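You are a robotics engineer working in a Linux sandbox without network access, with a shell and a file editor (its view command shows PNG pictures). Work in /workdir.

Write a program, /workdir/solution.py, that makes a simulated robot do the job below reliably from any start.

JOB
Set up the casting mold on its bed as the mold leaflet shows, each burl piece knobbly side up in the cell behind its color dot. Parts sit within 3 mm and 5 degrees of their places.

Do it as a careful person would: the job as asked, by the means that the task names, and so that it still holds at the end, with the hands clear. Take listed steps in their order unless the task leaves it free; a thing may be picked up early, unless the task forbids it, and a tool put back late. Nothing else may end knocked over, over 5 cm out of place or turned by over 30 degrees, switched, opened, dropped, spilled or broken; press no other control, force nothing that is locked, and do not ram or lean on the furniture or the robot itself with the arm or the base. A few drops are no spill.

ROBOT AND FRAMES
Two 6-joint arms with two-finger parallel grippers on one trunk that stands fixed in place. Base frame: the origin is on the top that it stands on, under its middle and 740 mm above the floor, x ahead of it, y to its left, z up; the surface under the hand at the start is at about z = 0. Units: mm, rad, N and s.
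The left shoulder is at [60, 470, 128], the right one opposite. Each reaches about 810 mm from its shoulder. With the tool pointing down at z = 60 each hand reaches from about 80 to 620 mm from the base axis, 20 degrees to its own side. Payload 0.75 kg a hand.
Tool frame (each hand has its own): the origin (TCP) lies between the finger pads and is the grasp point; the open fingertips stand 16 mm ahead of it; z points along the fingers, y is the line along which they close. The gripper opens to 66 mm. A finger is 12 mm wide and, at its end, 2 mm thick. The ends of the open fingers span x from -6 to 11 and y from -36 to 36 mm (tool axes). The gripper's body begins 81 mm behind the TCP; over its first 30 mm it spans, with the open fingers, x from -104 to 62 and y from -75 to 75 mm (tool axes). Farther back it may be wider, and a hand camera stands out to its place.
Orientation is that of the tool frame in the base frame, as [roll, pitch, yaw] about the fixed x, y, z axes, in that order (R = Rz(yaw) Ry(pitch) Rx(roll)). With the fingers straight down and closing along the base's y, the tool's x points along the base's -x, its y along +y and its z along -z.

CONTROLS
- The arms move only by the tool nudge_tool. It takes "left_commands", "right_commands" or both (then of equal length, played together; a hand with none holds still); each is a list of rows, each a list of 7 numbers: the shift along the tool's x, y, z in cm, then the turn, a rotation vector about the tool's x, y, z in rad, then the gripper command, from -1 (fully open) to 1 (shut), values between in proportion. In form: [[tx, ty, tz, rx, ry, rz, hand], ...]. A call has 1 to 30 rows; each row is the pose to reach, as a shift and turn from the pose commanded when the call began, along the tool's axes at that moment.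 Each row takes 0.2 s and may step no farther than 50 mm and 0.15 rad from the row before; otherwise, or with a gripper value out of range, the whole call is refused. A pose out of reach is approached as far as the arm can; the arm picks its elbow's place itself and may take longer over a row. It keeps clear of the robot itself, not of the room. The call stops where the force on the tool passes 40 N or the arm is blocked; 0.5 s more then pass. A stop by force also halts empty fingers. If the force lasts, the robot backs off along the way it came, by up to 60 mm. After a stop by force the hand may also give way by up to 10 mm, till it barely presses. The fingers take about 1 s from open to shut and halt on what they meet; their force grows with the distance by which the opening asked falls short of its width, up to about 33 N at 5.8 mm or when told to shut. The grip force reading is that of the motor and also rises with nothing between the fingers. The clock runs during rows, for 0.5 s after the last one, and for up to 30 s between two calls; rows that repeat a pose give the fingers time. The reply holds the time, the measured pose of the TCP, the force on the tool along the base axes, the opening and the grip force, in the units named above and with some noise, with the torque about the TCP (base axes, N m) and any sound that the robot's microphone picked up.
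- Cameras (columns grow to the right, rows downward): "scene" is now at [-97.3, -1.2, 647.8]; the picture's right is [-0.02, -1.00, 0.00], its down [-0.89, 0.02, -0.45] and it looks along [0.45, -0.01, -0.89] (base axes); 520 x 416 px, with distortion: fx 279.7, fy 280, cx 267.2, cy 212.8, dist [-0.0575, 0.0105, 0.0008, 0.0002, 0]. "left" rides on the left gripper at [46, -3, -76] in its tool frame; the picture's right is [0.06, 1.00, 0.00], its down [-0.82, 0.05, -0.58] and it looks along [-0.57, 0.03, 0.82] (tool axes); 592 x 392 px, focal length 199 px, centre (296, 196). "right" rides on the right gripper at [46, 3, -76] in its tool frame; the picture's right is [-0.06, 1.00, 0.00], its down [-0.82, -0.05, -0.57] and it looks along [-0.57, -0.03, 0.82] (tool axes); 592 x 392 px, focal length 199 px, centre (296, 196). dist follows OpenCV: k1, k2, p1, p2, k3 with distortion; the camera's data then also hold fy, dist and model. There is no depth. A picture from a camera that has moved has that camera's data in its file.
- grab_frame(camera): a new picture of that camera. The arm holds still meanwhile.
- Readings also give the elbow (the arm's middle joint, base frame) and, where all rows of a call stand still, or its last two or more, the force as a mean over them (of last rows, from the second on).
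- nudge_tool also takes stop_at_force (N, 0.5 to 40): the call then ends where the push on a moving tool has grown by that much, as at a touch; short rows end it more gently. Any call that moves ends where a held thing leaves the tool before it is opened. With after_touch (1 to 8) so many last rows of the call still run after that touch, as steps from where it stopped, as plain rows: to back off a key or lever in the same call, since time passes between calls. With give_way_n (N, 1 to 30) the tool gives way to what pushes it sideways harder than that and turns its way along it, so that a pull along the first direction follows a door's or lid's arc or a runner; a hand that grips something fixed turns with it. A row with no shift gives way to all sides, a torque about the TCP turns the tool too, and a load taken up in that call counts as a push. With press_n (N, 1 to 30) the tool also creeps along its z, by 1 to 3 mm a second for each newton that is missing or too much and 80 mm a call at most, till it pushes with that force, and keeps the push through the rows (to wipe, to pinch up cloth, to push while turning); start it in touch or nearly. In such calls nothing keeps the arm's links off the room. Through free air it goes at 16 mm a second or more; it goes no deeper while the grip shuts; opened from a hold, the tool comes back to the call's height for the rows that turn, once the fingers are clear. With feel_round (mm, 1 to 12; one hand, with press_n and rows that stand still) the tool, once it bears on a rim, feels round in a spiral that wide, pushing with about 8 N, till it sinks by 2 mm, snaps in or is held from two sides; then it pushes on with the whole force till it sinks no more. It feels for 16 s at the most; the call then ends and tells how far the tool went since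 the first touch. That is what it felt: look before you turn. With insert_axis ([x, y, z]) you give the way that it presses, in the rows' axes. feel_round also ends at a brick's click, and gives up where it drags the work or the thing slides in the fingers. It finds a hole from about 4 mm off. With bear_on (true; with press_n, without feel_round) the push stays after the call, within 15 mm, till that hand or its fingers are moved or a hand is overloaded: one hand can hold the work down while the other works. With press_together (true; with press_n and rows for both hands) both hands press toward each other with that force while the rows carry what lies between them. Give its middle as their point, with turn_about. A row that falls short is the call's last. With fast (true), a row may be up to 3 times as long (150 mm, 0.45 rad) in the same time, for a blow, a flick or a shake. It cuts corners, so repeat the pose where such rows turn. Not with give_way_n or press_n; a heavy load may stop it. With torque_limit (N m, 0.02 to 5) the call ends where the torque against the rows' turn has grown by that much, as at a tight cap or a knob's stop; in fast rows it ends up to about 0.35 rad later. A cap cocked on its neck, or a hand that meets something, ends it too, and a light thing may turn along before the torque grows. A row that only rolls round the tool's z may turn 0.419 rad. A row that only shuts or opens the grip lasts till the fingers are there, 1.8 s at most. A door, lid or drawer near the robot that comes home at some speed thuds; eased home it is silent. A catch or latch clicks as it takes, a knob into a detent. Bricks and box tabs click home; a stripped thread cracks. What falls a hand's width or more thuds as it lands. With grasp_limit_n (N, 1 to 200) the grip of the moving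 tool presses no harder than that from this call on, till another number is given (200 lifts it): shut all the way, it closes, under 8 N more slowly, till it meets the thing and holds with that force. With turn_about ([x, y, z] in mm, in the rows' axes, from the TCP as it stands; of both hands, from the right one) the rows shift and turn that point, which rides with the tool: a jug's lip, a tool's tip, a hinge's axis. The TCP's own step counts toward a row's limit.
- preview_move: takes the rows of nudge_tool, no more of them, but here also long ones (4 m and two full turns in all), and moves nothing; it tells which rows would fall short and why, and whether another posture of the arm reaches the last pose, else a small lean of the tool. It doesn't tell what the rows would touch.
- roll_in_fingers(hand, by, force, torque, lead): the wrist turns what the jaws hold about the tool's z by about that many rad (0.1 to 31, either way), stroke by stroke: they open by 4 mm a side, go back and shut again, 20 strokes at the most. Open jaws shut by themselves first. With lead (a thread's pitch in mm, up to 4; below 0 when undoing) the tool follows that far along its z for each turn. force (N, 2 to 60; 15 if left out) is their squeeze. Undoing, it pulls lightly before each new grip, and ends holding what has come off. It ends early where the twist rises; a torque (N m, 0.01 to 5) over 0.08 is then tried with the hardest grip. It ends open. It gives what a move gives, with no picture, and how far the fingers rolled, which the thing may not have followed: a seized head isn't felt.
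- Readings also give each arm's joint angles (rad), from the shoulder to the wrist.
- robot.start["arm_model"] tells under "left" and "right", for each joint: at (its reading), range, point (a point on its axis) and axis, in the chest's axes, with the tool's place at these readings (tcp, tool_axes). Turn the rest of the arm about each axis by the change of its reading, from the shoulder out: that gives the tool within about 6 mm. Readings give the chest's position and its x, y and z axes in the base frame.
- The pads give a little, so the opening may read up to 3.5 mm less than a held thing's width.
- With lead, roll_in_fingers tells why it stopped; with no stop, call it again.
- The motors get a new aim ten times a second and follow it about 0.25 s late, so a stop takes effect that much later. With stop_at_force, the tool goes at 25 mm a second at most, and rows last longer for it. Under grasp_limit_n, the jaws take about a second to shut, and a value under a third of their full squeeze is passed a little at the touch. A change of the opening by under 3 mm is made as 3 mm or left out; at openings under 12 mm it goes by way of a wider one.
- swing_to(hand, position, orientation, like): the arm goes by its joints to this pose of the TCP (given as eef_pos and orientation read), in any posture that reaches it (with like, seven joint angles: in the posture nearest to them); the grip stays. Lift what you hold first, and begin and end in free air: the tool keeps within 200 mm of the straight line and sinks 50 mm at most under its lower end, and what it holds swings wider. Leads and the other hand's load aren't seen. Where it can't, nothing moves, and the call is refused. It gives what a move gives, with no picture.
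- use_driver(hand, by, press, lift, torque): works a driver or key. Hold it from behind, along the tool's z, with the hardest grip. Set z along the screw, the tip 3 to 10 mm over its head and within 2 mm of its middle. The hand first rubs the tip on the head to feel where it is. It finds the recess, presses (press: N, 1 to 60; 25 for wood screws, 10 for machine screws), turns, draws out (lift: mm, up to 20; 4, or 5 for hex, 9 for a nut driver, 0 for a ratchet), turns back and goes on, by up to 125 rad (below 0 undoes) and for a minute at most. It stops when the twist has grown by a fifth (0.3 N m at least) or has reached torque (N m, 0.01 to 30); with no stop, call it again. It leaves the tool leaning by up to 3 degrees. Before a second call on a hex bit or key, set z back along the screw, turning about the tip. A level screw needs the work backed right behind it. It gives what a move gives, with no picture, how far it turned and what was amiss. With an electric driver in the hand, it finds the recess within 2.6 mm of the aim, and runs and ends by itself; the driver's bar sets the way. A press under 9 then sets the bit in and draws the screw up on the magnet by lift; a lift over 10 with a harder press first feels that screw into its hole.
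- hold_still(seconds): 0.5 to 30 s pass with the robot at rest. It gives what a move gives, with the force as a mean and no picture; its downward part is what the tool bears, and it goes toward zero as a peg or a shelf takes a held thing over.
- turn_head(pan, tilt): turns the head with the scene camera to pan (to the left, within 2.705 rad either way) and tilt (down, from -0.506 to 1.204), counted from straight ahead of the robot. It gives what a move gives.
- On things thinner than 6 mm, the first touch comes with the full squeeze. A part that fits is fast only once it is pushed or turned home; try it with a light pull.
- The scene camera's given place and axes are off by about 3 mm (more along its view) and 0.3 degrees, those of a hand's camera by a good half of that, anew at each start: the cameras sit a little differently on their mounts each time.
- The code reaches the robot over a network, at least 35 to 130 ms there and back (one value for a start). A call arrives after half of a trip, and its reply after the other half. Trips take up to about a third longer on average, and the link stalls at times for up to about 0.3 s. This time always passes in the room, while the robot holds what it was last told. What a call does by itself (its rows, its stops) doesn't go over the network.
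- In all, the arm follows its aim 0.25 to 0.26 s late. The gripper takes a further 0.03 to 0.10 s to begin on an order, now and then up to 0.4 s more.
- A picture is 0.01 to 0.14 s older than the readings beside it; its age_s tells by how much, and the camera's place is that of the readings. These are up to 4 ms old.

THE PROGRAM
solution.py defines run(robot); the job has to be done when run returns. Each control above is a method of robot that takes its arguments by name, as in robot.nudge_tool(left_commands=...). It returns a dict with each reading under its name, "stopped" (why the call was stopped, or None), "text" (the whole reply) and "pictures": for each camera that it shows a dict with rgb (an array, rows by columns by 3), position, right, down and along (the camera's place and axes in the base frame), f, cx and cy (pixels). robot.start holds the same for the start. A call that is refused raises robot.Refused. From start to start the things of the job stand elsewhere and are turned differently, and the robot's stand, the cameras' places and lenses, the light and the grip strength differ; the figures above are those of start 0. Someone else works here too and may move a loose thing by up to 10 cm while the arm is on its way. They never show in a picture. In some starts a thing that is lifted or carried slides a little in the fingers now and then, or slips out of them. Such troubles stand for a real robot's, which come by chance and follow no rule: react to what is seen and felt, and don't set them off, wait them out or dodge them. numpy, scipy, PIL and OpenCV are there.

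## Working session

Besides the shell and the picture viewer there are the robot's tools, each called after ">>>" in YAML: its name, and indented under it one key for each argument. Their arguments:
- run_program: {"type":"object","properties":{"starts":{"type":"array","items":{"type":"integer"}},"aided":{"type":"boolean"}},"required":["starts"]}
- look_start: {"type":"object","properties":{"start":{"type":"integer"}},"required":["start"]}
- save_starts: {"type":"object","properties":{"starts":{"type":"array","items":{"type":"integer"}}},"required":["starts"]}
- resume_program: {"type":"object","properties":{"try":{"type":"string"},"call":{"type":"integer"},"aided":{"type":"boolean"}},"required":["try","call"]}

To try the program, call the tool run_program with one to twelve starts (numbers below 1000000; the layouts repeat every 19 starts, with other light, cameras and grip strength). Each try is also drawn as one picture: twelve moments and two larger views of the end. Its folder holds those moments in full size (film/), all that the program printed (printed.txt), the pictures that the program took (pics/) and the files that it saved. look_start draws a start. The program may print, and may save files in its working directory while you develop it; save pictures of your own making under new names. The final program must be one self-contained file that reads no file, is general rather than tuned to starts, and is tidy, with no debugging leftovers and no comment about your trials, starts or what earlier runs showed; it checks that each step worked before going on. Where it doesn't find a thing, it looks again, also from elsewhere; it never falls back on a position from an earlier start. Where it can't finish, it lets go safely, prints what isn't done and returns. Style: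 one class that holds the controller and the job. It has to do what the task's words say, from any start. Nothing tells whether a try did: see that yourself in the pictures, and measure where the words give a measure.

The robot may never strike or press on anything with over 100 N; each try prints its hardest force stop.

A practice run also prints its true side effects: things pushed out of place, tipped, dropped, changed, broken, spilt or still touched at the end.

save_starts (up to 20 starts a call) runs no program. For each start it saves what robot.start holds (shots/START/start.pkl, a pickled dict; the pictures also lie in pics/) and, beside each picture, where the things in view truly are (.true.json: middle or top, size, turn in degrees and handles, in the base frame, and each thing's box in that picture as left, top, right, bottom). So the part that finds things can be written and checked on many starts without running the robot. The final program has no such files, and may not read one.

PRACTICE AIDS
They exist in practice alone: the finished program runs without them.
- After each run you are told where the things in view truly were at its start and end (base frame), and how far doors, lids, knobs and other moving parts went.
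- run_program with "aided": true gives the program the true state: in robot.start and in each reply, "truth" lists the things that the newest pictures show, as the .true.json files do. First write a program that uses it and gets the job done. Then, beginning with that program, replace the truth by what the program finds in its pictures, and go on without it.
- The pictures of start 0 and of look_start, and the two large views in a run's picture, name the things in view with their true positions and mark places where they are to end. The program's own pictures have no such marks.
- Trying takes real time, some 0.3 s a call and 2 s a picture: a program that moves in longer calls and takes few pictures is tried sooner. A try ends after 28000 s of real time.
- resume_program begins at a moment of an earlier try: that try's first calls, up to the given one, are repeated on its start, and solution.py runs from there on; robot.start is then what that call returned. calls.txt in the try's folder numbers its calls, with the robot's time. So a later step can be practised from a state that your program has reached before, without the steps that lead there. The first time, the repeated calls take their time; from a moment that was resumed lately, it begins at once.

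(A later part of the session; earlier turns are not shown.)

```bash
cd /workdir && cat src/a_vision.py
```

```text
"""Set up the casting mold: two walls, four dividers, three burl pieces, two yokes.

The scene camera finds the parts roughly. The hand cameras fit box models of the bed and the
parts to the edges in their pictures; each view of the bed also calibrates that arm. A part is
measured in the fingers, steered over its seat, felt into it and checked there by a picture.
Lengths are in mm, angles in rad, and poses are 4 x 4 matrices in the base frame.
"""
from itertools import product
from types import SimpleNamespace as Record

import cv2
import numpy as np
from scipy.spatial.distance import cdist
from scipy.spatial.transform import Rotation

PI = np.pi
HANDS = ('left', 'right')


# ------------------------------------------------------------------ poses

def pose(position=(0, 0, 0), rotation=None):
    result = np.eye(4)
    result[:3, 3] = position
    if rotation is not None:
        result[:3, :3] = rotation
    return result


def shift(x=0, y=0, z=0):
    return pose((x, y, z))


def turn(x=0, y=0, z=0):
    """The pose that turns by this rotation vector."""
    return pose(rotation=cv2.Rodrigues(np.array([x, y, z], float))[0])


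def inverse(frame):
    return pose(-frame[:3, :3].T @ frame[:3, 3], frame[:3, :3].T)


def carry(frame, points):
    """Points that are given in a frame, in the axes that the frame is given in."""
    return np.asarray(points) @ frame[:3, :3].T + frame[:3, 3]


def motion(twist, pivot=(0, 0, 0)):
    """The rigid motion that turns by twist[3:] about the pivot and shifts by twist[:3]."""
    return pose(np.add(pivot, twist[:3])) @ turn(*twist[3:]) @ pose(np.negative(pivot))


def offset(frame, origin):
    """The twist about its own origin that takes one pose (origin) to another (frame)."""
    rotation = Rotation.from_matrix(frame[:3, :3] @ origin[:3, :3].T)
    return np.r_[frame[:3, 3] - origin[:3, 3], rotation.as_rotvec()]


def spread(sigmas, frame=None):
    """The covariance of a twist whose six sigmas are given along a frame's axes."""
    axes = np.eye(6) if frame is None else np.kron(np.eye(2), frame[:3, :3])
    return (axes * np.square(sigmas)) @ axes.T


# ------------------------------------------------------------------ the things of the job

MAT, SLATE, WHITE, RED = (95, 130, 105), (72, 75, 80), (225, 239, 242), (190, 70, 55)
BLUE, ORANGE, PURPLE, WOOD = (66, 124, 185), (195, 130, 55), (130, 88, 170), (165, 143, 95)
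MAT_TOP, RACK_FLOOR, GROOVE_FLOOR, BED_TOP = 1.1, 5, 8.4, 14.1
WALL_Y, SLOT_X, CELL_X, NOTCH_X = 41, (-57, -19, 19, 57), (-38, 0, 38), 73
WALL_HEIGHT, NOTCH_FLOOR, YOKE_LEG = 46, 41, 23


def creases(boxes):
    """The ends of the creases of a union of boxes."""
    grid = [np.unique(boxes[:, axis]) for axis in range(3)]
    cells = np.stack(np.meshgrid(*[(g[1:] + g[:-1]) / 2 for g in grid], indexing='ij'), -1)
    cells = cells[..., None, :]
    solid = np.pad(((cells > boxes[..., 0]) & (cells < boxes[..., 1])).all(-1).any(-1), 1)
    lines = []
    for a, b, c in ((0, 1, 2), (1, 2, 0), (2, 0, 1)):
        bend = np.diff(np.diff(solid.transpose(a, b, c).astype(int), axis=1), axis=2) != 0
        for j, k in zip(*np.nonzero(bend.any(0))):
            for ends in grid[a][np.flatnonzero(np.diff(bend[:, j, k]))].reshape(-1, 2):
                line = np.zeros((2, 3))
                line[:, a], line[:, b], line[:, c] = ends, grid[b][j], grid[c][k]
                lines.append(line)
    return lines


def ring(x, y, z):
    """The sides of a level polygon with these corners."""
    corners = np.c_[x, y, np.full(len(x), z)]
    return list(zip(corners, np.roll(corners, 1, axis=0)))


def make_shape(kind, colour, boxes, dots=(), lines=(), steps=(2, 2, 2), rough=0):
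    """A model made of boxes, long along its x and standing on its z = 0, with dots on top.

    Its creases and the further lines are sampled at a step that depends on their direction.
    Its top may be rough by so many mm.
    """
    boxes = np.array(boxes, float).reshape(-1, 3, 2)
    low, high = boxes[..., 0].min(0), boxes[..., 1].max(0)
    lines = creases(boxes) + list(lines)
    angles = np.linspace(0, 2 * PI, 32, endpoint=False)
    for x, y, radius, _ in dots:
        lines += ring(x + radius * np.cos(angles), y + radius * np.sin(angles), high[2] + .4)
    points, directions = [], []
    for first, last in lines:
        length = np.linalg.norm(last - first)
        direction = (last - first) / length
        step = steps[np.abs(direction).argmax()]
        count = max(1, int((length - 1) / step))
        points += [(first + last) / 2 + (k - (count - 1) / 2) * step * direction for k in range(count)]
        directions += [direction] * count
    corners = np.array([(x, y, z) for x in (low[0], high[0]) for y in (low[1], high[1])
                        for z in (low[2], high[2])])
    points = np.array(points)
    return Record(kind=kind, colour=np.array(colour, float), boxes=boxes, dots=dots,
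                  points=points, directions=np.array(directions), corners=corners,
                  slack=rough * (points[:, 2] > high[2] - 3), size=high - low, middle=(low + high) / 2)


def make_bed():
    lands = ((-75, -WALL_Y - 6.5), (-WALL_Y + 6.5, WALL_Y - 6.5), (WALL_Y + 6.5, 70))
    boxes = [(-110, 110, -75, 70, MAT_TOP, GROOVE_FLOOR)]
    boxes += [(-110, 110, *land, MAT_TOP, BED_TOP) for land in lands]
    boxes += [(*end, -75, 70, MAT_TOP, BED_TOP) for end in ((-110, -85.5), (85.5, 110))]
    dots = [(x, -62, 8, colour) for x, colour in zip(CELL_X, (BLUE, ORANGE, PURPLE))]
    return make_shape('bed', SLATE, boxes, dots, steps=(3, 3, 3))


def make_wall():
    """The slots are in the wall's +y face."""
    inner, outer = NOTCH_X - 7.5, NOTCH_X + 7.5
    cuts = [-85, -outer, -inner, *(x + s for x in SLOT_X for s in (-4.5, 4.5)), inner, outer, 85]
    boxes = [(*land, -6, 6, 0, WALL_HEIGHT) for land in np.reshape(cuts, (-1, 2))]
    boxes += [(-inner, inner, -6, 2, 0, WALL_HEIGHT), (-85, -inner, -6, 6, 0, NOTCH_FLOOR),
              (inner, 85, -6, 6, 0, NOTCH_FLOOR)]
    return make_shape('wall', WHITE, boxes)


BED, WALL = make_bed(), make_wall()
DIVIDER = make_shape('divider', WHITE, [(-38.5, 38.5, -4, 4, 0, 39)], steps=(2, .5, 2),
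                     lines=ring((-37.5, 37.5, 37.5, -37.5), (-3, -3, 3, 3), 40))  # a bevelled top
YOKE = make_shape('yoke', RED, [(-57, 57, -6.8, 6.8, YOKE_LEG, 40), (-57, -48, -6.8, 6.8, 0, 40),
                                (48, 57, -6.8, 6.8, 0, 40)], steps=(2, 1, 2))
BURLS = [make_shape('burl', colour, [(-29, 29, -12.5, 12.5, 0, 31)], rough=1)
         for colour in (BLUE, ORANGE, PURPLE)]

UPRIGHT, LYING, ON_END = turn(), turn(x=PI / 2), turn(y=PI / 2)
RESTS = (UPRIGHT, LYING, inverse(LYING), ON_END, inverse(ON_END), LYING @ LYING)


def about_middle(shape, rotation):
    """A rotation of a shape about its middle, as a pose in the shape's frame."""
    return pose(shape.middle) @ rotation @ pose(-shape.middle)


def resting(shape, rest):
    """The shape on the plane z = 0, turned from upright by one of the RESTS."""
    return shift(z=np.abs(rest[2, :3]) @ shape.size / 2) @ rest @ pose(-shape.middle)


def rest_of(frame):
    """Which of the RESTS a pose is nearest to."""
    return max(RESTS, key=lambda rest: rest[2, :3] @ frame[2, :3])


def tilt_of(frame):
    return np.arccos(min(rest_of(frame)[2, :3] @ frame[2, :3], 1))


def stands(frame):
    return rest_of(frame) is UPRIGHT and tilt_of(frame) < .12


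# ------------------------------------------------------------------ pictures

def hue(rgb):
    light = np.log(np.maximum(rgb, 8))
    return light[..., ::2] - light[..., 1:2]


def make_view(picture):
    """A picture without distortion and colour cast, with its camera's pose as it is read."""
    lens = np.array([[picture['f'], 0, picture['cx']],
                     [0, picture.get('fy', picture['f']), picture['cy']], [0, 0, 1]], float)
    rgb = picture['rgb']
    if 'dist' in picture:
        rgb = cv2.undistort(rgb, lens, np.array(picture['dist'], float))
    else:
        lens[:2, 2] -= .5
    image = rgb.astype(np.float32)
    red, green, blue = image.transpose(2, 0, 1)
    mat = (green > 1.15 * red) & (green > 1.08 * blue) & (green > 60)
    if mat.sum() > 1500:
        image *= (MAT / np.median(image[mat], axis=0)).astype(np.float32)
    axes = np.array([picture['right'], picture['down'], picture['along']]).T
    return Record(image=image, focal=np.diag(lens)[:2], centre=lens[:2, 2],
                  camera=pose(picture['position'], Rotation.from_matrix(axes).as_matrix()),
                  clear=np.ones(image.shape[:2], np.float32), only=None)


def mask_fingers(view, gap):
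    """Mark the part of a hand camera's picture that the fingers cover."""
    shut = np.array([(0, 152), (-85, 189), (-132, 184), (-180, 215), (-195, 310), (-330, 395),
                     (-42, 395), (-31, 370), (-2, 190)])
    wide = np.array([(-69, 148), (-235, 184), (-297, 177), (-380, 200), (-400, 310), (-500, 395),
                     (-183, 395), (-135, 340), (-67, 170)])
    outline = shut + (wide - shut) * gap / 66
    cover = np.zeros(view.clear.shape, np.uint8)
    for side in (1, -1):
        cv2.fillPoly(cover, [np.int32(outline * (side, 1) + (view.centre[0], 0))], 1)
    dark = cv2.GaussianBlur(view.image.max(2), (0, 0), 1) < 80
    cover = cv2.erode(cover, np.ones((17, 17))) | (cv2.dilate(cover, np.ones((27, 27))) & dark)
    view.clear = 1 - cv2.dilate(cover, np.ones((3, 3))).astype(np.float32)


def project(view, points):
    """Pixels and depths of points."""
    local = carry(inverse(view.camera), points)
    depth = np.maximum(local[..., 2:], 1e-3)
    return local[..., :2] / depth * view.focal + view.centre, depth[..., 0]


def rays(view, pixels):
    local = np.c_[(pixels - view.centre) / view.focal, np.ones(len(pixels))]
    return local @ view.camera[:3, :3].T


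def at_height(view, pixels, height):
    """The points at a height that these pixels look at."""
    ray, eye = rays(view, pixels), view.camera[:3, 3]
    return eye + ray * ((height - eye[2]) / np.minimum(ray[:, 2], -1e-3))[:, None]


def sample(image, pixels, how=cv2.INTER_LINEAR):
    """The image's values at a 2D array of pixels; zero outside of it."""
    return cv2.remap(image, pixels.astype(np.float32), None, how)


def trace(view, pixels, bodies):
    """Depth and expected colour at these pixels."""
    ray = rays(view, pixels)
    depth, colour = np.full(len(ray), 1e6), np.tile(np.array(MAT, float), (len(ray), 1))
    for body in bodies:
        outline, ahead = project(view, carry(body.pose, body.shape.corners))
        near = np.arange(len(ray))
        if ahead.min() > 1:
            near = near[((pixels >= outline.min(0)) & (pixels <= outline.max(0))).all(1)]
        eye = carry(inverse(body.pose), view.camera[:3, 3])
        local = ray[near] @ body.pose[:3, :3] + 1e-9
        low, high = ((body.shape.boxes[..., k] - eye).T[:, :, None] / local.T[:, None]
                     for k in (0, 1))
        entry = np.minimum(low, high)
        inside = entry.max(0)
        inside[(inside > np.maximum(low, high).min(0)) | (inside < 0)] = 2e6
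        hit = np.flatnonzero(inside.min(0) < depth[near])
        box = inside[:, hit].argmin(0)
        depth[near[hit]] = inside[box, hit]
        upward = np.abs(body.pose[2, entry[:, box, hit].argmax(0)])
        colour[near[hit]] = body.shape.colour * (.55 + .45 * upward[:, None])
        spot = eye + local[hit] * inside[box, hit, None]
        for x, y, radius, paint in body.shape.dots:
            colour[near[hit[np.hypot(spot[:, 0] - x, spot[:, 1] - y) < radius]]] = paint
        if view.only:
            colour[near[hit]] = body.shape.colour if body.shape is view.only else MAT
    return depth, colour


def visible_edges(view, targets, bodies, blind=False):
    """The targets' crease points that should show as a clean step of colour.

    Blind, all points in sight are given, and no step is foretold for them.
    """
    points = np.vstack([carry(t.pose, t.shape.points) for t in targets])
    points[:, 2] = np.maximum(points[:, 2], MAT_TOP)
    along = np.vstack([t.shape.directions @ t.pose[:3, :3].T for t in targets])
    pixels, depth = project(view, points)
    blur = np.hypot(1, np.hstack([t.shape.slack for t in targets]) * view.focal[0] / depth)
    tangent = project(view, points + .1 * along)[0] - pixels
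    length = np.linalg.norm(tangent, axis=1)
    inside = (pixels > 3).all(1) & (pixels < np.array(view.clear.shape[::-1]) - 4).all(1)
    keep = np.flatnonzero(inside & (depth > 15) & (length * depth > .02 * view.focal[0]))
    keep = keep[trace(view, pixels[keep], bodies)[0] > depth[keep] - 1.5]
    normals = tangent[keep, ::-1] * (1, -1) / length[keep, None]
    if blind:
        return Record(points=points[keep], pixels=pixels[keep], normals=normals, blur=blur[keep],
                      contrast=None)
    across = pixels[keep] + np.array([-2.2, -.3, .3, 2.2])[:, None, None] * normals
    colours = trace(view, across.reshape(-1, 2), bodies)[1].reshape(4, -1, 3)
    steps = np.diff(colours, axis=0)
    size = np.linalg.norm(steps, axis=2)
    column, row = across.round().astype(int).transpose(2, 0, 1)
    good = (size[1] > 20) & (size[0] < 10) & (size[2] < 10) & view.clear[row, column].all(0)
    keep = keep[good]
    return Record(points=points[keep], pixels=pixels[keep], normals=normals[good], blur=blur[keep],
                  contrast=steps[1, good],
                  tint=np.linalg.norm(hue(colours[2, good]) - hue(colours[1, good]), axis=1))


def edge_finder(view, edges, reach):
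    """A function from shifts along the edges' normals to the way left to the nearest real edge.

    Both are counted in units of the edges' blur.
    """
    ticks = np.arange(-2 * reach - 3, 2 * reach + 4) / 2
    line = edges.pixels[:, None] + ticks[:, None] * edges.normals[:, None]
    side = edges.normals[:, None, ::-1] * (1, -1)
    profile = sum(sample(view.image, line + k * side, cv2.INTER_CUBIC) for k in (-1, 0, 1)) / 3
    if edges.contrast is None:
        step = np.linalg.norm(profile[:, 3:-1] - profile[:, 1:-3], axis=2)
        real = step[:, 1:-1] > 12
    else:
        change = profile[:, 4:] - profile[:, :-4]
        expected = np.linalg.norm(edges.contrast, axis=1)[:, None]
        step = np.einsum('nsc,nc->ns', change, edges.contrast / expected)
        clear, hues = sample(view.clear, line) > .5, hue(profile)
        tint = np.linalg.norm(hues[:, 6:] - hues[:, :-6], axis=2)
        real = ((step > np.maximum(.2 * expected, .6 * np.linalg.norm(change, axis=2)))[:, 1:-1]
                & (tint >= .22 * edges.tint[:, None]) & clear[:, 5:-1] & clear[:, 1:-5])
    before, here, after = step[:, :-2], step[:, 1:-1], step[:, 2:]
    peak = real & (here >= before) & (here > after)
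    ticks = ticks[3:-3]
    place = ticks + .25 * (before - after) / np.minimum(before - 2 * here + after, -1e-6)
    left = np.maximum.accumulate(np.where(peak, place, -1e3), axis=1)
    right = np.minimum.accumulate(np.where(peak, place, 1e3)[:, ::-1], axis=1)[:, ::-1]
    nearest = np.where(ticks - left < right - ticks, left, right)
    rows = np.arange(len(nearest))

    def way_left(shifts):
        columns = np.clip(2 * (shifts * edges.blur + reach) + .5, 0, 4 * reach).astype(int)
        return nearest[rows, columns] / edges.blur - shifts
    return way_left


def align(view, targets, bodies, pivot, prior, noise=.7, blind=False):
    """The twist about the pivot that lays the targets' edges on those of the picture.

    prior is the covariance of that twist. The result holds the twist, its covariance, and how
    many edge points were expected and matched.
    """
    stiffness = np.linalg.inv(prior)
    twist, moved = np.zeros(6), Record(**vars(view))
    for limit in (45, 6, 3):
        moved.camera = inverse(motion(twist, pivot)) @ view.camera
        edges = visible_edges(moved, targets, bodies, blind)
        if len(edges.pixels) < 10:
            return Record(twist=np.zeros(6), spread=prior, expected=0, matched=0, share=0)
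        local = carry(inverse(moved.camera), edges.points)
        pull = edges.normals * view.focal / local[:, 2:]
        pull = np.c_[pull, -(pull * local[:, :2]).sum(1) / local[:, 2]] @ moved.camera[:3, :3].T
        jacobian = np.c_[pull, np.cross(edges.points - pivot, pull)]
        sigma = np.sqrt(np.einsum('ni,ij,nj->n', jacobian, prior, jacobian))
        reach = int(np.clip(3.5 * np.percentile(sigma, 80) + 2, 3, limit))
        way_left = edge_finder(moved, edges, reach + int(2 * edges.blur.max() - 2))
        jacobian /= edges.blur[:, None]
        steps = np.zeros((1, 6))
        if reach > 6:
            draws = np.random.default_rng(0).multivariate_normal(twist, 2 * prior, 60 * reach)
            votes = np.exp(-np.square(way_left(draws @ jacobian.T) / (1 + reach / 8))).sum(1)
            steps = np.vstack([steps, draws[np.argsort(-votes)[:12]]])
        for width in np.geomspace(1 + reach / 5, .8, 7):
            miss = way_left(steps @ jacobian.T)
            weighted = jacobian.T / (noise * (1 + np.square(miss / width)))[:, None] ** 2
            hessian = weighted @ jacobian + stiffness
            force = weighted @ miss[..., None] - stiffness @ (twist + steps)[..., None]
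            steps = steps + np.linalg.solve(hessian, force)[..., 0]
        matched = np.exp(-np.square(way_left(steps @ jacobian.T) / 1.2)).sum(1)
        total = twist + steps
        best = np.argmax(matched - .5 * np.einsum('ni,ij,nj->n', total, stiffness, total))
        twist = total[best]
    return Record(twist=twist, spread=np.linalg.inv(hessian[best]), expected=len(edges.pixels),
                  matched=matched[best], share=matched[best] / len(edges.pixels))


def hue_map(view, colour):
    """For each pixel, how much it has this colour's hue."""
    stray = np.linalg.norm(hue(view.image) - hue(colour), axis=2)
    return np.float32(np.exp(-(stray / (.55 * np.linalg.norm(hue(MAT) - hue(colour)))) ** 4))


def paint_map(view, colour):
    """For each pixel, how much it looks like a lit top face of this colour on the mat."""
    axis = np.subtract(colour, MAT)
    share = (view.image - np.float32(MAT)) @ axis / (axis @ axis)
    return np.float32(np.clip(np.minimum(share, 2.4 - share), 0, 1) * hue_map(view, colour))


def stencil(view, shape):
    """The view with this shape's hue painted flat, and all else as bare mat."""
    cover = cv2.GaussianBlur(cv2.medianBlur(hue_map(view, shape.colour), 3), (0, 0), .6)
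    image = np.float32(MAT + cover[..., None] * (shape.colour - MAT))
    return Record(**{**vars(view), 'image': image, 'only': shape})


def silhouette(view, body):
    """A mask of the body's bounding box in the picture."""
    mask = np.zeros(view.clear.shape, np.uint8)
    pixels = project(view, carry(body.pose, body.shape.corners))[0].clip(-5e3, 5e3)
    return cv2.fillConvexPoly(mask, cv2.convexHull(np.int32(pixels.round())), 1)


def hue_share(view, body, bodies):
    """How much of what should be seen of a body has the body's hue."""
    pixels = np.argwhere(silhouette(view, body) * view.clear > .5)[::5, ::-1]
    others = [other for other in bodies if other is not body]
    column, row = pixels[trace(view, pixels, [body])[0] < trace(view, pixels, others)[0]].T
    return hue_map(view, body.shape.colour)[row, column].sum() / (len(row) + 5)


def top_pattern(shape, rest):
    """42 points along the top of a resting shape, then 48 points just round it."""
    ends = carry(resting(shape, rest), shape.boxes.transpose(0, 2, 1))
    low, high = ends.min(1), ends.max(1)
    spots = np.random.default_rng(0).uniform(low.min(0) - 9, high.max(0) + 9, (3000, 3))
    outside = np.maximum(low - spots[:, None], spots[:, None] - high)[..., :2].max(2)
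    distance = outside.min(1)
    spots[:, 2] = np.where(outside <= np.maximum(distance, 0)[:, None], high[:, 2], 0).max(1)
    inner = spots[distance < -1][:42]
    return np.vstack([inner[inner[:, 0].argsort()], spots[(distance > 3) & (distance < 8)][:48]])


def search_top(view, paint, seeds, shape, rest, floor_at):
    """The best score, seed and pose of a resting shape whose top is centred on one of the seeds."""
    placed, pattern = resting(shape, rest), top_pattern(shape, rest)
    height = carry(placed, shape.corners)[:, 2].max()
    floor = floor_at(at_height(view, seeds, height + BED_TOP))
    feet = at_height(view, seeds, height + floor) - (0, 0, height)
    lopsided = shape is YOKE and rest is LYING
    best = Record(score=-2)
    for yaw in np.arange(0, 2 * PI if lopsided else PI, 5 / shape.size[0]):
        seen = sample(paint, project(view, feet[:, None] + carry(turn(z=yaw), pattern))[0])
        thirds = seen[:, :42].reshape(-1, 3, 14).mean(2)
        scores = (thirds.min(1) + thirds.mean(1)) / 2 - seen[:, 42:].mean(1)
        k = scores.argmax()
        if scores[k] > best.score:
            best = Record(score=scores[k], seed=k, pose=pose(feet[k]) @ turn(z=yaw) @ placed)
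    return best


def seeds_in(view, paint):
    """A sample of the pixels of this paint that look at where the arms work."""
    pixels = np.argwhere(paint > .45)[:, ::-1].astype(float)
    spots = at_height(view, pixels, 30)
    pixels = pixels[(spots[:, 0] > -40) & (spots[:, 0] < 680) & (np.abs(spots[:, 1]) < 530)]
    return np.random.default_rng(0).permutation(pixels)[:1200]


def find_bed(view):
    """The bed's pose in the scene camera's picture, or None."""
    paint = paint_map(view, SLATE)
    seeds = seeds_in(view, cv2.blur(paint, (21, 21)) * .8)
    if not len(seeds):
        return None
    rough = search_top(view, paint, seeds, BED, UPRIGHT, lambda spots: np.full(len(spots), MAT_TOP))
    fits = []
    for yaw in (0, PI):
        bed = Record(shape=BED, pose=rough.pose @ about_middle(BED, turn(z=yaw)))
        fit = align(view, [bed], [bed], bed.pose[:3, 3], spread((6, 6, .01, 1e-4, 1e-4, .05)))
        bed.pose = motion(fit.twist, bed.pose[:3, 3]) @ bed.pose
        dots = project(view, carry(bed.pose, [(x, y, BED_TOP) for x, y, _, _ in BED.dots]))[0]
        shown = [sample(paint_map(view, dot[3]), pixel[None, None]).item()
                 for dot, pixel in zip(BED.dots, dots)]
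        fits.append((np.median(shown) * fit.share, bed.pose))
    score, found = max(fits, key=lambda item: item[0])
    return found if score > .2 else None


def find_leaflets(view):
    """A mask of the big white sheets, and the foot line of the nearest one as two points."""
    white = np.uint8(paint_map(view, WHITE) > .4)
    _, labels, stats, middles = cv2.connectedComponentsWithStats(white)
    sheets, feet = np.zeros_like(white), []
    for label in 1 + np.flatnonzero(stats[1:, cv2.CC_STAT_AREA] > 1500):
        pixels = np.argwhere(labels == label)[:, ::-1]
        if at_height(view, pixels.astype(float), 0)[:, 0].max() < 750:
            continue
        lowest = np.array([(u, pixels[pixels[:, 0] == u, 1].max() + .5)
                           for u in np.unique(pixels[:, 0])])
        spots = at_height(view, lowest, 0)[:, :2]
        first, second = np.random.default_rng(0).choice(spots, (2, 300))
        normals = (second - first)[:, ::-1] * (1, -1) + 1e-6
        normals /= np.linalg.norm(normals, axis=1)[:, None]
        normals *= np.sign(normals[:, :1])
        behind = np.einsum('kni,ki->kn', spots - first[:, None], normals)
        best = ((np.abs(behind) < 5).sum(1) * (normals[:, 0] > .5)).argmax()
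        ends = spots[np.abs(behind[best]) < 5][[0, -1]]
        pixels = pixels[(at_height(view, pixels, 0)[:, :2] - first[best]) @ normals[best] > -4]
        cv2.fillConvexPoly(sheets, cv2.convexHull(np.int32(pixels)), 1)
        feet.append(ends)
    return sheets, feet
```

```bash
cd /workdir && cat src/b_arm.py; cat hooks.py; cat res.sh
```

```text
# ------------------------------------------------------------------ arms

UPPER_ARM, ELBOW_OFFSET, FOREARM, HAND_LENGTH = 300, 59.5, 300, 199.8
JOINT_LOW, JOINT_HIGH = (-3, -1.75, .1, -2.2, .3, -2.95), (3, 1.17, 2.9, 2.2, 2.15, 2.95)
FRICTION_LAG = np.array([1.8, 10, 5.5, 2, 2, 2]) * 1e-3
DOWN = turn(y=PI)
FINGERTIP, FULL_GAP, TRAVEL_HEIGHT = 16, 66, 92
CAMERA_MOUNT = {'left': shift(46.4, -2.8, -76) @ turn(-.4901, -.4618, 1.4598),
                'right': shift(46.4, 2.8, -76) @ turn(-.4691, -.4980, 1.5744)}

# Errors of an arm: joint offsets, two sags, its base, its camera's mount, and a local remainder.
ARM_SIGMAS = np.r_[[.03] * 6, [.008] * 2, [3] * 3, [.003] * 3, [.5] * 3, [.002] * 3,
                   [.5] * 3, [.002] * 3]
LOCAL = slice(20, 26)


def tool_pose(shoulder, angles):
    waist, lift, elbow, roll, bend, spin = angles
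    return (pose(shoulder) @ turn(z=waist) @ turn(y=lift) @ shift(ELBOW_OFFSET, 0, UPPER_ARM)
            @ turn(y=elbow) @ shift(z=FOREARM) @ turn(z=roll) @ turn(y=bend) @ turn(z=spin)
            @ shift(z=HAND_LENGTH))


def wrist_of(shoulder, tool):
    return tool[:3, 3] - HAND_LENGTH * tool[:3, 2] - shoulder


def joint_angles(shoulder, tool):
    wrist = wrist_of(shoulder, tool)
    upper, skew = np.hypot(UPPER_ARM, ELBOW_OFFSET), np.arctan2(ELBOW_OFFSET, UPPER_ARM)
    cosine = (wrist @ wrist - upper ** 2 - FOREARM ** 2) / (2 * upper * FOREARM)
    fold = np.arccos(np.clip(cosine, -1, .997))
    waist = np.arctan2(wrist[1], wrist[0])
    lift = (np.arctan2(np.hypot(*wrist[:2]), wrist[2]) - skew
            - np.arctan2(FOREARM * np.sin(fold), upper + FOREARM * np.cos(fold)))
    rest = (turn(z=waist) @ turn(y=lift + fold + skew))[:3, :3].T @ tool[:3, :3]
    return np.array([waist, lift, fold + skew, np.arctan2(rest[1, 2], rest[0, 2]),
                     np.arccos(np.clip(rest[2, 2], -1, 1)), np.arctan2(rest[2, 1], -rest[2, 0])])


def true_tool(arm, reading, errors=None):
    """Where the tool is when it reads like this."""
    errors = arm.errors if errors is None else errors
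    angles = joint_angles(arm.shoulder, reading)
    plain = tool_pose(arm.shoulder, angles)
    sag = np.hypot(*wrist_of(arm.shoulder, reading)[:2]) / 500, np.sin(angles[1] + angles[2])
    angles += errors[:6]
    angles[1:3] += errors[6:8] * sag
    return (motion(errors[8:14], (300, 0, 0)) @ tool_pose(arm.shoulder, angles)
            @ inverse(plain) @ reading @ motion(errors[LOCAL]))


def true_camera(arm, reading, errors=None):
    errors = arm.errors if errors is None else errors
    return true_tool(arm, reading, errors) @ CAMERA_MOUNT[arm.name] @ motion(errors[14:20])


def reading_for(arm, tool):
    """What the arm has to read for its tool to be at this pose."""
    reading = tool
    for _ in range(4):
        reading = reading @ inverse(true_tool(arm, reading)) @ tool
    return reading


def hand_points(gap):
    """Points on the fingers and the gripper's body, in the tool's frame."""
    points = [(x, y, z) for x in np.linspace(-104, 62, 7) for y in np.linspace(-75, 75, 6)
              for z in (-81, -125)]
    points += [(x, y, -68) for x in (35, 60) for y in (-20, 20)]
    for back in (0, 5, 10, 16, 24, 34, 46, 60, 75):
        width, thickness = 5 + .28 * back, 2 + .45 * back
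        points += [(x, side * (gap / 2 + y), FINGERTIP - back) for side in (1, -1)
                   for x in (-width, 0, width) for y in (0, thickness)]
    return np.array(points)


def distances(points, body):
    """From each point to the body; negative inside it."""
    local = carry(inverse(body.pose), points)[:, None]
    outside = np.maximum(body.shape.boxes[..., 0] - local, local - body.shape.boxes[..., 1])
    return (np.linalg.norm(np.maximum(outside, 0), axis=2) + np.minimum(outside.max(2), 0)).min(1)


def raised(frame, height):
    return shift(z=height) @ frame


# ================================================================== DEV HOOKS
import sys as _sys, pickle as _pk, time as _tm, os as _os, traceback as _tb
np.set_printoptions(precision=2, suppress=True, linewidth=200)
_DEG = np.array([1, 1, 1, 57.3, 57.3, 57.3])
_f = None
def _log(*a):
    global _f
    if _f is None: _f = open('dbg.txt', 'w')
    print(*a, file=_f, flush=True)
class _Rec:
    def __init__(s, robot):
        s._r = robot; s.start = robot.start; s.Refused = robot.Refused; s.log = []; s.n = 0; s.truth = None; s.t = 0
    def __getattr__(s, name):
        def call(**kw):
            s.n += 1
            r = getattr(s._r, name)(**kw); s.log.append((name, kw, r)); s.truth = r.get('truth', s.truth); s.t = r.get('time', s.t)
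            if r.get('stopped') or 'sound' in r.get('text', '').lower() or 'short' in r.get('text', '').lower(): _log(f'[{s.n}] TEXT', r['text'][:330].replace('\n', ' | '))
            return r
        return call
def _overlay(view, bodies, name):
    im = cv2.resize(view.image[..., ::-1].clip(0, 255).astype(np.uint8), None, fx=2, fy=2, interpolation=cv2.INTER_CUBIC)
    for b in bodies:
        for u in visible_edges(view, [b], bodies).pixels:
            cv2.circle(im, tuple(((u + .5) * 32 - 8).astype(int)), 12, (0, 0, 255) if b.shape is not YOKE else (255, 255, 0), -1, cv2.LINE_AA, 4)
    cv2.drawContours(im, [c * 2 for c in cv2.findContours(np.uint8(view.clear < .5), cv2.RETR_LIST, cv2.CHAIN_APPROX_NONE)[0]], -1, (0, 160, 160), 1)
    _os.makedirs('dbg', exist_ok=True); cv2.imwrite(f'dbg/{name}.jpg', im, [cv2.IMWRITE_JPEG_QUALITY, 88])
_align = align
_last = []
def align(*a, **k):
    f = _align(*a, **k); _last.append(f); return f
class _Dev(MoldSetter):
    def p(s, *a): _log(f'[{s.robot.n} {s.robot.t:.0f}s]', *a)
    def survey(s, *a, **k):
        r = super().survey(*a, **k); _overlay(s.scene, s.bodies(), f'{s.robot.n:04d}_scene')
        s.p('survey', s.bed.pose[:2, 3], [(q.shape.kind, None if q.pose is None else (carry(q.pose, q.shape.middle).round().astype(int).tolist(), round(q.pose[2, 2]))) for q in s.parts if q.seat is None]); return r
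    def look(s, arm, *a, **k):
        s.view = None
        try: return super().look(arm, *a, **k)
        finally: _overlay(s.view, s.bodies(), f'{s.robot.n:04d}_{arm.name}')
    def calibrate(s, arm, view):
        s.view = view; ok = super().calibrate(arm, view); f = _last[-1]
        s.p('  cal', arm.name, bool(ok), f'{f.matched:.0f}/{f.expected}', f.twist * _DEG); return ok
    def measure_held(s, arm, view):
        h = arm.hold; n = len(_last)
        try: return super().measure_held(arm, view)
        finally: _overlay(view, s.bodies(), f'{s.robot.n:04d}_{arm.name}'); ch = offset(arm.hold, h) * _DEG; s.p('  held' if np.abs(ch).max() < 2 else '  SLID', arm.held.shape.kind, [f'{f.matched:.0f}/{f.expected}' for f in _last[n:]], 'change', ch[::2].round(1), s.true_err(arm.held))
    def identify(s, view, part, *a, **k):
        h = part.pose; n = len(_last); ok = super().identify(view, part, *a, **k)
        s.p('  ident', part.shape.kind, ok, len(_last) - n, [f'{f.matched:.0f}/{f.expected}' for f in sorted(_last[n:], key=lambda f: f.expected / 2 - f.matched)[:3]], offset(part.pose, h) * _DEG, 'z %.1f up' % part.pose[2, 3], part.pose[:3, 2] * 57.3)
        _overlay(view, s.bodies(), f'{s.robot.n:04d}_id'); return ok
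    def plan(s, *a, **k):
        t = _tm.process_time(); q = super().plan(*a, **k)
        s.p('plan', q.part.shape.kind, q.part.pose[:2, 3].round(), q.arm.name, q.seat.name if q.seat else 'FALLEN' if q.goal is None else q.goal[:2, 3], 'cost %.0f' % q.cost, 'lean %.0f' % np.degrees(np.arcsin(-q.grasp.tool[2, 0])), 'w', q.grasp.width, '%.1fs' % (_tm.process_time() - t)); return q
    def creep(s, arm, *tw, **k):
        twist = np.sum(tw, 0)
        try: super().creep(arm, *tw, **k)
        finally:
            e = offset(inverse(s.ref) @ arm.held.pose, np.eye(4)) * _DEG if arm.held and getattr(s, 'ref', None) is not None else offset(arm.tool, s.tgoal) * _DEG
            s.p('    creep', *('%.1f' % v for v in twist * _DEG), '->', *('%.1f' % v for v in e), 'load %.1f' % s.load(arm))
    def descend(s, arm, hold, goal, *a, **k):
        s.tgoal = goal @ inverse(hold); s.p('   descend', a, k); return super().descend(arm, hold, goal, *a, **k)
    def feel_in(s, arm, seat, nominal, *a):
        s.ref = s.aim(seat, nominal); r = super().feel_in(arm, seat, nominal, *a); s.p('FEEL', seat.name, a, r); return r
    def stand_down(s, arm, spot, *a): s.p('RELAY', spot[:2, 3]); s.ref = spot; super().stand_down(arm, spot, *a)
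    def set_gap(s, arm, gap):
        super().set_gap(arm, gap)
        if 58 < gap < 63 and _os.environ.get('NOPIC') is None:
            v = s.look(arm)
            if all(q.part for q in s.seats[:2]):
                s.p('WALLS', *[offset(inverse(q.pose) @ s.fit_part(v, q.part, q.part.pose, spread((.3, 1.5, .3, .04, .001, .002), q.pose)).pose @ shift(z=46), shift(z=46))[[1, 3]] * (1, 57.3) for q in s.seats[:2]])
    def let_go(s, arm, *a): s.tgoal = arm.tool; super().let_go(arm, *a)
    def withdraw(s, *a): s.p('withdraw'); super().withdraw(*a)
    def take(s, *a):
        super().take(*a); s.ref = None
    def tap_along(s, arm, *a):
        e = lambda: ' '.join('%.1f' % v for v in offset(inverse(s.ref) @ arm.held.pose, np.eye(4)) * _DEG)
        n = s.robot.n; e0 = e(); super().tap_along(arm, *a); s.p('  TAP', s.robot.n - n, 'calls', e0, '=>', e())
    def true_err(s, part):
        if not s.robot.truth or part is None: return ''
        mid = carry(part.pose, part.shape.middle)
        c = [t for t in s.robot.truth if part.shape.kind in t['name'] and 'holder' not in t['name'] and 'centre' in t]
        if not c: return ''
        t = min(c, key=lambda t: np.linalg.norm(np.array(t['centre']) - mid))
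        return 'truth-est %s tilt %s (%.0f)' % ((np.array(t['centre']) - mid).round(1), t.get('tilt'), np.degrees(np.arccos(min(part.pose[2, 2], 1))))
    def aim(s, seat, nominal):
        s.ref = super().aim(seat, nominal); return s.ref
    def work(s):
        s.ref = None
        try: return super().work()
        except Trouble as t: s.p('RECOVER', t); raise
    def splay(s, view):
        r = super().splay(view); s.p('  SPLAY %.1f' % r, [f'{f.matched:.0f}/{f.expected}' for f in _last[-4:]]); return r
    def meeting(s, giver, taker):
        t = _tm.process_time(); f, g = super().meeting(giver, taker); s.p('MEET', giver.name, f[:3, 3].round(), 'grasp', g.tool[:3, 3].round(), g.width, '%.1fs' % (_tm.process_time() - t)); s.ref = None; s.meet = 2; return f, g
    def fit_part(s, view, part, *a, **k):
        f = super().fit_part(view, part, *a, **k)
        if getattr(s, 'meet', 0):
            s.meet -= 1; s.p('  taker sees', f'{f.matched:.0f}/{f.expected}', f.twist * _DEG); _overlay(view, [Record(shape=part.shape, pose=f.pose)], f'{s.robot.n:04d}_meet')
        return f
    def grip(s, arm, part, frame, grasp):
        try: super().grip(arm, part, frame, grasp)
        finally: s.p('  grip', arm.name, arm.gap, 'of', grasp.width, (offset(arm.tool, frame @ grasp.tool) * _DEG).round(1))
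    def is_seated(s, view, part, seat, *a, **k):
        ok = super().is_seated(view, part, seat, *a, **k)
        s.p('CHECKED' if part.seat else 'SEATED', seat.name, ok, [f'{f.matched:.0f}/{f.expected}' for f in _last[-2:]], '' if part.shape.kind != 'burl' else '%.2f' % hue_share(view, part, s.bodies()), min((offset(inverse(g) @ part.pose, np.eye(4)) * _DEG for g in alike(part.shape, seat.pose)), key=np.linalg.norm))
        _overlay(view, s.bodies(), f'{s.robot.n:04d}_seat'); return ok
def run(robot):
    cv2.setNumThreads(1); r = _Rec(robot); job = _Dev(r)
    try: job.run()
    finally:
        _pk.dump((r.start, r.log), open('log.pkl', 'wb')); print('cpu %.0f calls %d' % (_tm.process_time(), r.n))
#!/bin/bash
# usage: res.sh NNN : compact course of each start of a batch
for d in runs/$1_start*; do echo -n "${d#runs/}: "; grep -E "FEEL|SEATED|CHECKED|RECOVER|SLID|^\[[0-9]+\] TEXT|RELAY|MEET" $d/dbg.txt | awk '/FEEL/{printf "%s", ($NF=="True"?"+":"-")} /SEATED/{printf "%s%s%s ", substr($4,1,1),substr($5,1,1),(/True/?"":"!")} /CHECKED.*False/{printf "?"} /RECOVER/{printf "R%s] ",$1} /SLID/{printf "~"} /TEXT/{printf "T"} /RELAY/{printf "down "} /MEET/{printf "meet "} END{print ""}'; done
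```

```bash
cd /workdir && cat t33.py; echo ------; cat t32.py; echo ------; cat replay.py; echo -----; cat edit.py; ls tmp/*.pkl | head -60; cat x_slip.py
```

```text
"""seat checks and splay on the recorded seat pictures; splay on pictures with a held divider"""
import sys, glob, pickle, numpy as np, cv2, mold as M, replay
from mold import *
cv2.setNumThreads(1); np.set_printoptions(precision=1,suppress=True)
n=0; sp=[]
for f in sorted(glob.glob('tmp/cases_01[78]*.pkl')+glob.glob('tmp/cases_020*.pkl'))[int(sys.argv[1])::2]:
    for c in pickle.load(open(f,'rb')):
        if c['what'] not in('seat','held'): continue
        job,view,part,arm=replay.restore(M,c)
        if part.shape is DIVIDER:
            for seat in job.seats[:2]: seat.part=min(job.parts[:2],key=lambda p:np.linalg.norm(p.pose[:3,3]-seat.pose[:3,3]))
            s=job.splay(view); sp.append(s)
            if abs(s)>1: print(f[10:-4],c['n'],c['what'],'splay %.1f'%s)
        if c['what']=='seat':
            seat=min([q for q in job.seats if q.shape is part.shape],key=lambda q:np.linalg.norm(q.pose[:3,3]-c['seat'][:3,3]))
            fits=[]; fp=job.fit_part; job.fit_part=lambda *a,**k:(fits.append(fp(*a,**k)),fits[-1])[1]
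            n+=1
            if not job.is_seated(view,part,seat): print(f[10:-4],c['n'],seat.name,'NOT',[(f'{q.matched:.0f}/{q.expected}',q.twist*(1,1,1,57,57,57)) for q in fits])
print(n,len(sp))
------
"""identify on normal cases: how often does it leave the upright, level answer?"""
import sys, glob, pickle, time, numpy as np, cv2, mold as M, replay
from mold import *
cv2.setNumThreads(1); np.set_printoptions(precision=1,suppress=True)
SC=Record(camera=pose((-97,0,648)))
n=0;t0=time.time(); stat={}
for f in sorted(glob.glob('tmp/cases_0*.pkl'))[int(sys.argv[1])::2]:
    for c in pickle.load(open(f,'rb')):
        if c['what']!='id': continue
        job,view,part,arm=replay.restore(M,c); job.scene=SC; before=part.pose.copy()
        fits=[]; fp=job.fit_part
        job.fit_part=lambda *a,**k:(fits.append(fp(*a,**k)),fits[-1])[1]
        ok=job.identify(view,part); n+=1
        up=max([q for q in fits[:4] if q.pose[2,2]>.9],key=lambda q:q.matched-q.expected/2); dn=[q for q in fits[:4] if q.pose[2,2]<-.9]
        if dn: d=max(dn,key=lambda q:q.matched-q.expected/2); stat.setdefault(part.shape.kind,[]).append(((d.matched-d.expected/2)-(up.matched-up.expected/2))/max(d.matched,1))
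        if not ok or part.pose[2,2]<.9997 or abs(part.pose[2,3]-before[2,3])>1.5:
            b=[q for q in fits if np.allclose(q.pose,part.pose)] or fits[:1]
            print(f[10:-4],c['n'],part.shape.kind,ok,f'{up.matched:.0f}/{up.expected} -> {b[0].matched:.0f}/{b[0].expected}',offset(part.pose,before)*(1,1,1,57,57,57),'z %.1f'%part.pose[2,3],flush=True)
print(n,'cases',time.time()-t0,{k:np.sort(v)[-4:].round(2).tolist() for k,v in stat.items()})
------
"""replay.py RUN : rerun that run's own solution.py on its log; dump cases (one per picture use) to tmp/cases_RUN.pkl"""
import sys, os, pickle, importlib.util, numpy as np, tempfile, copy
def cases(run):
    out = f'/workdir/tmp/cases_{run}.pkl'
    if os.path.exists(out): return pickle.load(open(out, 'rb'))
    start, log = pickle.load(open(f'/workdir/runs/{run}/log.pkl', 'rb'))
    spec = importlib.util.spec_from_file_location('old', f'/workdir/runs/{run}/solution.py'); m = importlib.util.module_from_spec(spec); spec.loader.exec_module(m)
    class End(BaseException): pass
    class Fake:
        class Refused(Exception): pass
        def __init__(s): s.start = start; s.n = 0; s.t = 0; s.truth = None
        def __getattr__(s, name):
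            def call(**kw):
                if s.n >= len(log) or log[s.n][0] != name: raise End
                s.n += 1; return log[s.n - 1][2]
            return call
    f = Fake(); res = []
    def snap(job, what, view, part, arm=None, **k):
        res.append(dict(what=what, n=f.n, picture=log[f.n - 1][2]['pictures'], camera=view.camera.copy(), clear=view.clear > .5, index=[i for i, p in enumerate(job.parts) if p is part][0],
            poses=[None if p.pose is None else p.pose.copy() for p in job.parts], bed=job.bed.pose, tool=arm and arm.tool.copy(), hold=arm and arm.hold.copy(), truth=log[f.n - 1][2].get('truth'), **k))
    m._log = m._overlay = lambda *a, **k: None
    class J(m._Dev):
        def measure_held(s, arm, view, *a, **k):
            snap(s, 'held', view, arm.held, arm); return super().measure_held(arm, view, *a, **k)
        def identify(s, view, part, *a, **k):
            snap(s, 'id', view, part); return super().identify(view, part, *a, **k)
        def look(s, arm, *a, **k):
            v = super().look(arm, *a, **k); snap(s, 'look', v, s.parts[0], seated=[q.seat and q.seat.name for q in s.parts]); return v
        def is_seated(s, view, part, seat, *a, **k):
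            snap(s, 'seat', view, part, seat=seat.pose); return super().is_seated(view, part, seat, *a, **k)
    try: J(f).run()
    except End: pass
    print(run, 'replayed', f.n, 'of', len(log)); pickle.dump(res, open(out, 'wb')); return res
def restore(M, c):
    """A job of module M in the state of a case: (job, view, part, arm)."""
    R = M.Record; job = M.MoldSetter.__new__(M.MoldSetter)
    job.bed = R(shape=M.BED, pose=c['bed']); job.seats = job.make_seats(c['bed']); job.leaflets = []
    job.parts = [R(shape=s, pose=p, guesses=[], seat=None) for s, p in zip([M.WALL] * 2 + [M.DIVIDER] * 4 + M.BURLS + [M.YOKE] * 2, c['poses'])]
    view = M.make_view(next(iter(c['picture'].values()))); view.camera = c['camera'].copy(); view.clear = np.float32(c['clear'])
    part = job.parts[c['index']]
    return job, view, part, R(held=part, tool=c['tool'], hold=c['hold'])
if __name__ == '__main__':
    for r in sys.argv[1:]: print(len(cases(r)))
-----
import re
class Src:
    def __init__(s, path): s.path = path; s.t = open(path).read()
    def method(s, name, new):
        m = re.search(r'(    @staticmethod\n)?    def %s\(.*?(?=\n    (@staticmethod|def |# -----)|\n\ndef run)' % name, s.t, re.S)
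        assert m, name
        body = new.strip('\n')
        s.t = s.t[:m.start()] + (body + '\n' if body else '') + s.t[m.end() + (0 if body else 1):]
    def func(s, name, new):
        m = re.search(r'^def %s\(.*?(?=\n\n\n|\Z)' % name, s.t, re.S | re.M)
        assert m, name
        s.t = s.t[:m.start()] + new.strip('\n') + s.t[m.end():]
    def sub(s, old, new):
        assert s.t.count(old) == 1, (s.t.count(old), old)
        s.t = s.t.replace(old, new)
    def save(s): open(s.path, 'w').write(s.t)
tmp/cases_010_start1.pkl
tmp/cases_010_start4.pkl
tmp/cases_012_start4.pkl
tmp/cases_013_start4.pkl
tmp/cases_014_start4.pkl
tmp/cases_015_start4.pkl
tmp/cases_017_start1.pkl
tmp/cases_017_start4.pkl
tmp/cases_017_start5.pkl
tmp/cases_017_start7.pkl
tmp/cases_018_start10.pkl
tmp/cases_018_start11.pkl
tmp/cases_018_start8.pkl
tmp/cases_018_start9.pkl
tmp/cases_020_start0.pkl
tmp/cases_020_start12.pkl
tmp/cases_020_start13.pkl
tmp/cases_020_start14.pkl
tmp/cases_020_start15.pkl
tmp/cases_020_start16.pkl
tmp/fallcases.pkl
tmp/hyp0.pkl
tmp/hyp1.pkl
tmp/v.pkl
tmp/v0.pkl
tmp/v4.pkl
tmp/v7.pkl
tmp/w0.pkl
tmp/w4.pkl
tmp/w7.pkl

# test harness: lets go of the first part of some kinds just after lifting it
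_KINDS = {'wall': 1, 'divider': 1, 'burl': 1, 'yoke': 1}
_take = _Dev.take
def _slip_take(s, arm, part, grasp):
    _take(s, arm, part, grasp)
    if _KINDS.get(part.shape.kind, 0) > 0:
        _KINDS[part.shape.kind] -= 1
        rng = np.random.default_rng(int(abs(arm.errors[0]) * 1e6) + s.robot.n)
        s.go(arm, shift(*rng.normal(size=2) * 4, -rng.uniform(0, 30)) @ arm.tool @ turn(x=rng.choice((-1, 1)) * .15))
        arm.held = None; s.set_gap(arm, 66); s.robot.hold_still(seconds=1)
        raise Trouble('TEST DROP')
_Dev.take = _slip_take
```

```bash
cd /workdir && for r in 023; do ./res.sh $r; done; grep -hE "SEATED|CHECKED" runs/023_start*/dbg.txt | grep False | cut -c1-200 | head -40
```

```text
023_start17: +nw +fw +d2 +d4 +d3 +d1 bb R[594] ??ob down pb +ly +ry 
023_start18: +nw +fw +d4 +d3 +d2 down +d1 down bb ob pb +ly +ry 
023_start2: +nw +fw +d4 +d3 +d2 down +d1 down bb ob R[804] pb ~+ly +ry ?
023_start3: R[42] +nw +fw +d4 +d3 +d2 down +d1! d1! R[612] R[621] R[632] R[641] R[652] R[663] R[674] R[685] R[696] R[707] R[718] R[729] R[740] R[751] R[762] 
[601 961s] CHECKED divider 4 False ['44/59', '84/86']  [-0.   -0.64 -0.03  0.31  0.    0.09]
[601 961s] CHECKED blue burl piece False ['16/21', '34/36'] 0.86 [-0.82  0.32  0.01  0.   -0.   -1.45]
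[1062 1641s] CHECKED divider 3 False ['14/22', '15/22']  [-0.   -0.33  0.01  0.02  0.    0.05]
[609 969s] SEATED divider 1 False ['66/89', '76/88']  [-0.4  -0.78  0.49  0.19 -0.24 -0.06]
[612 972s] SEATED divider 1 False ['69/82', '87/102']  [-0.4  -0.78  0.49  0.19 -0.24 -0.06]
```

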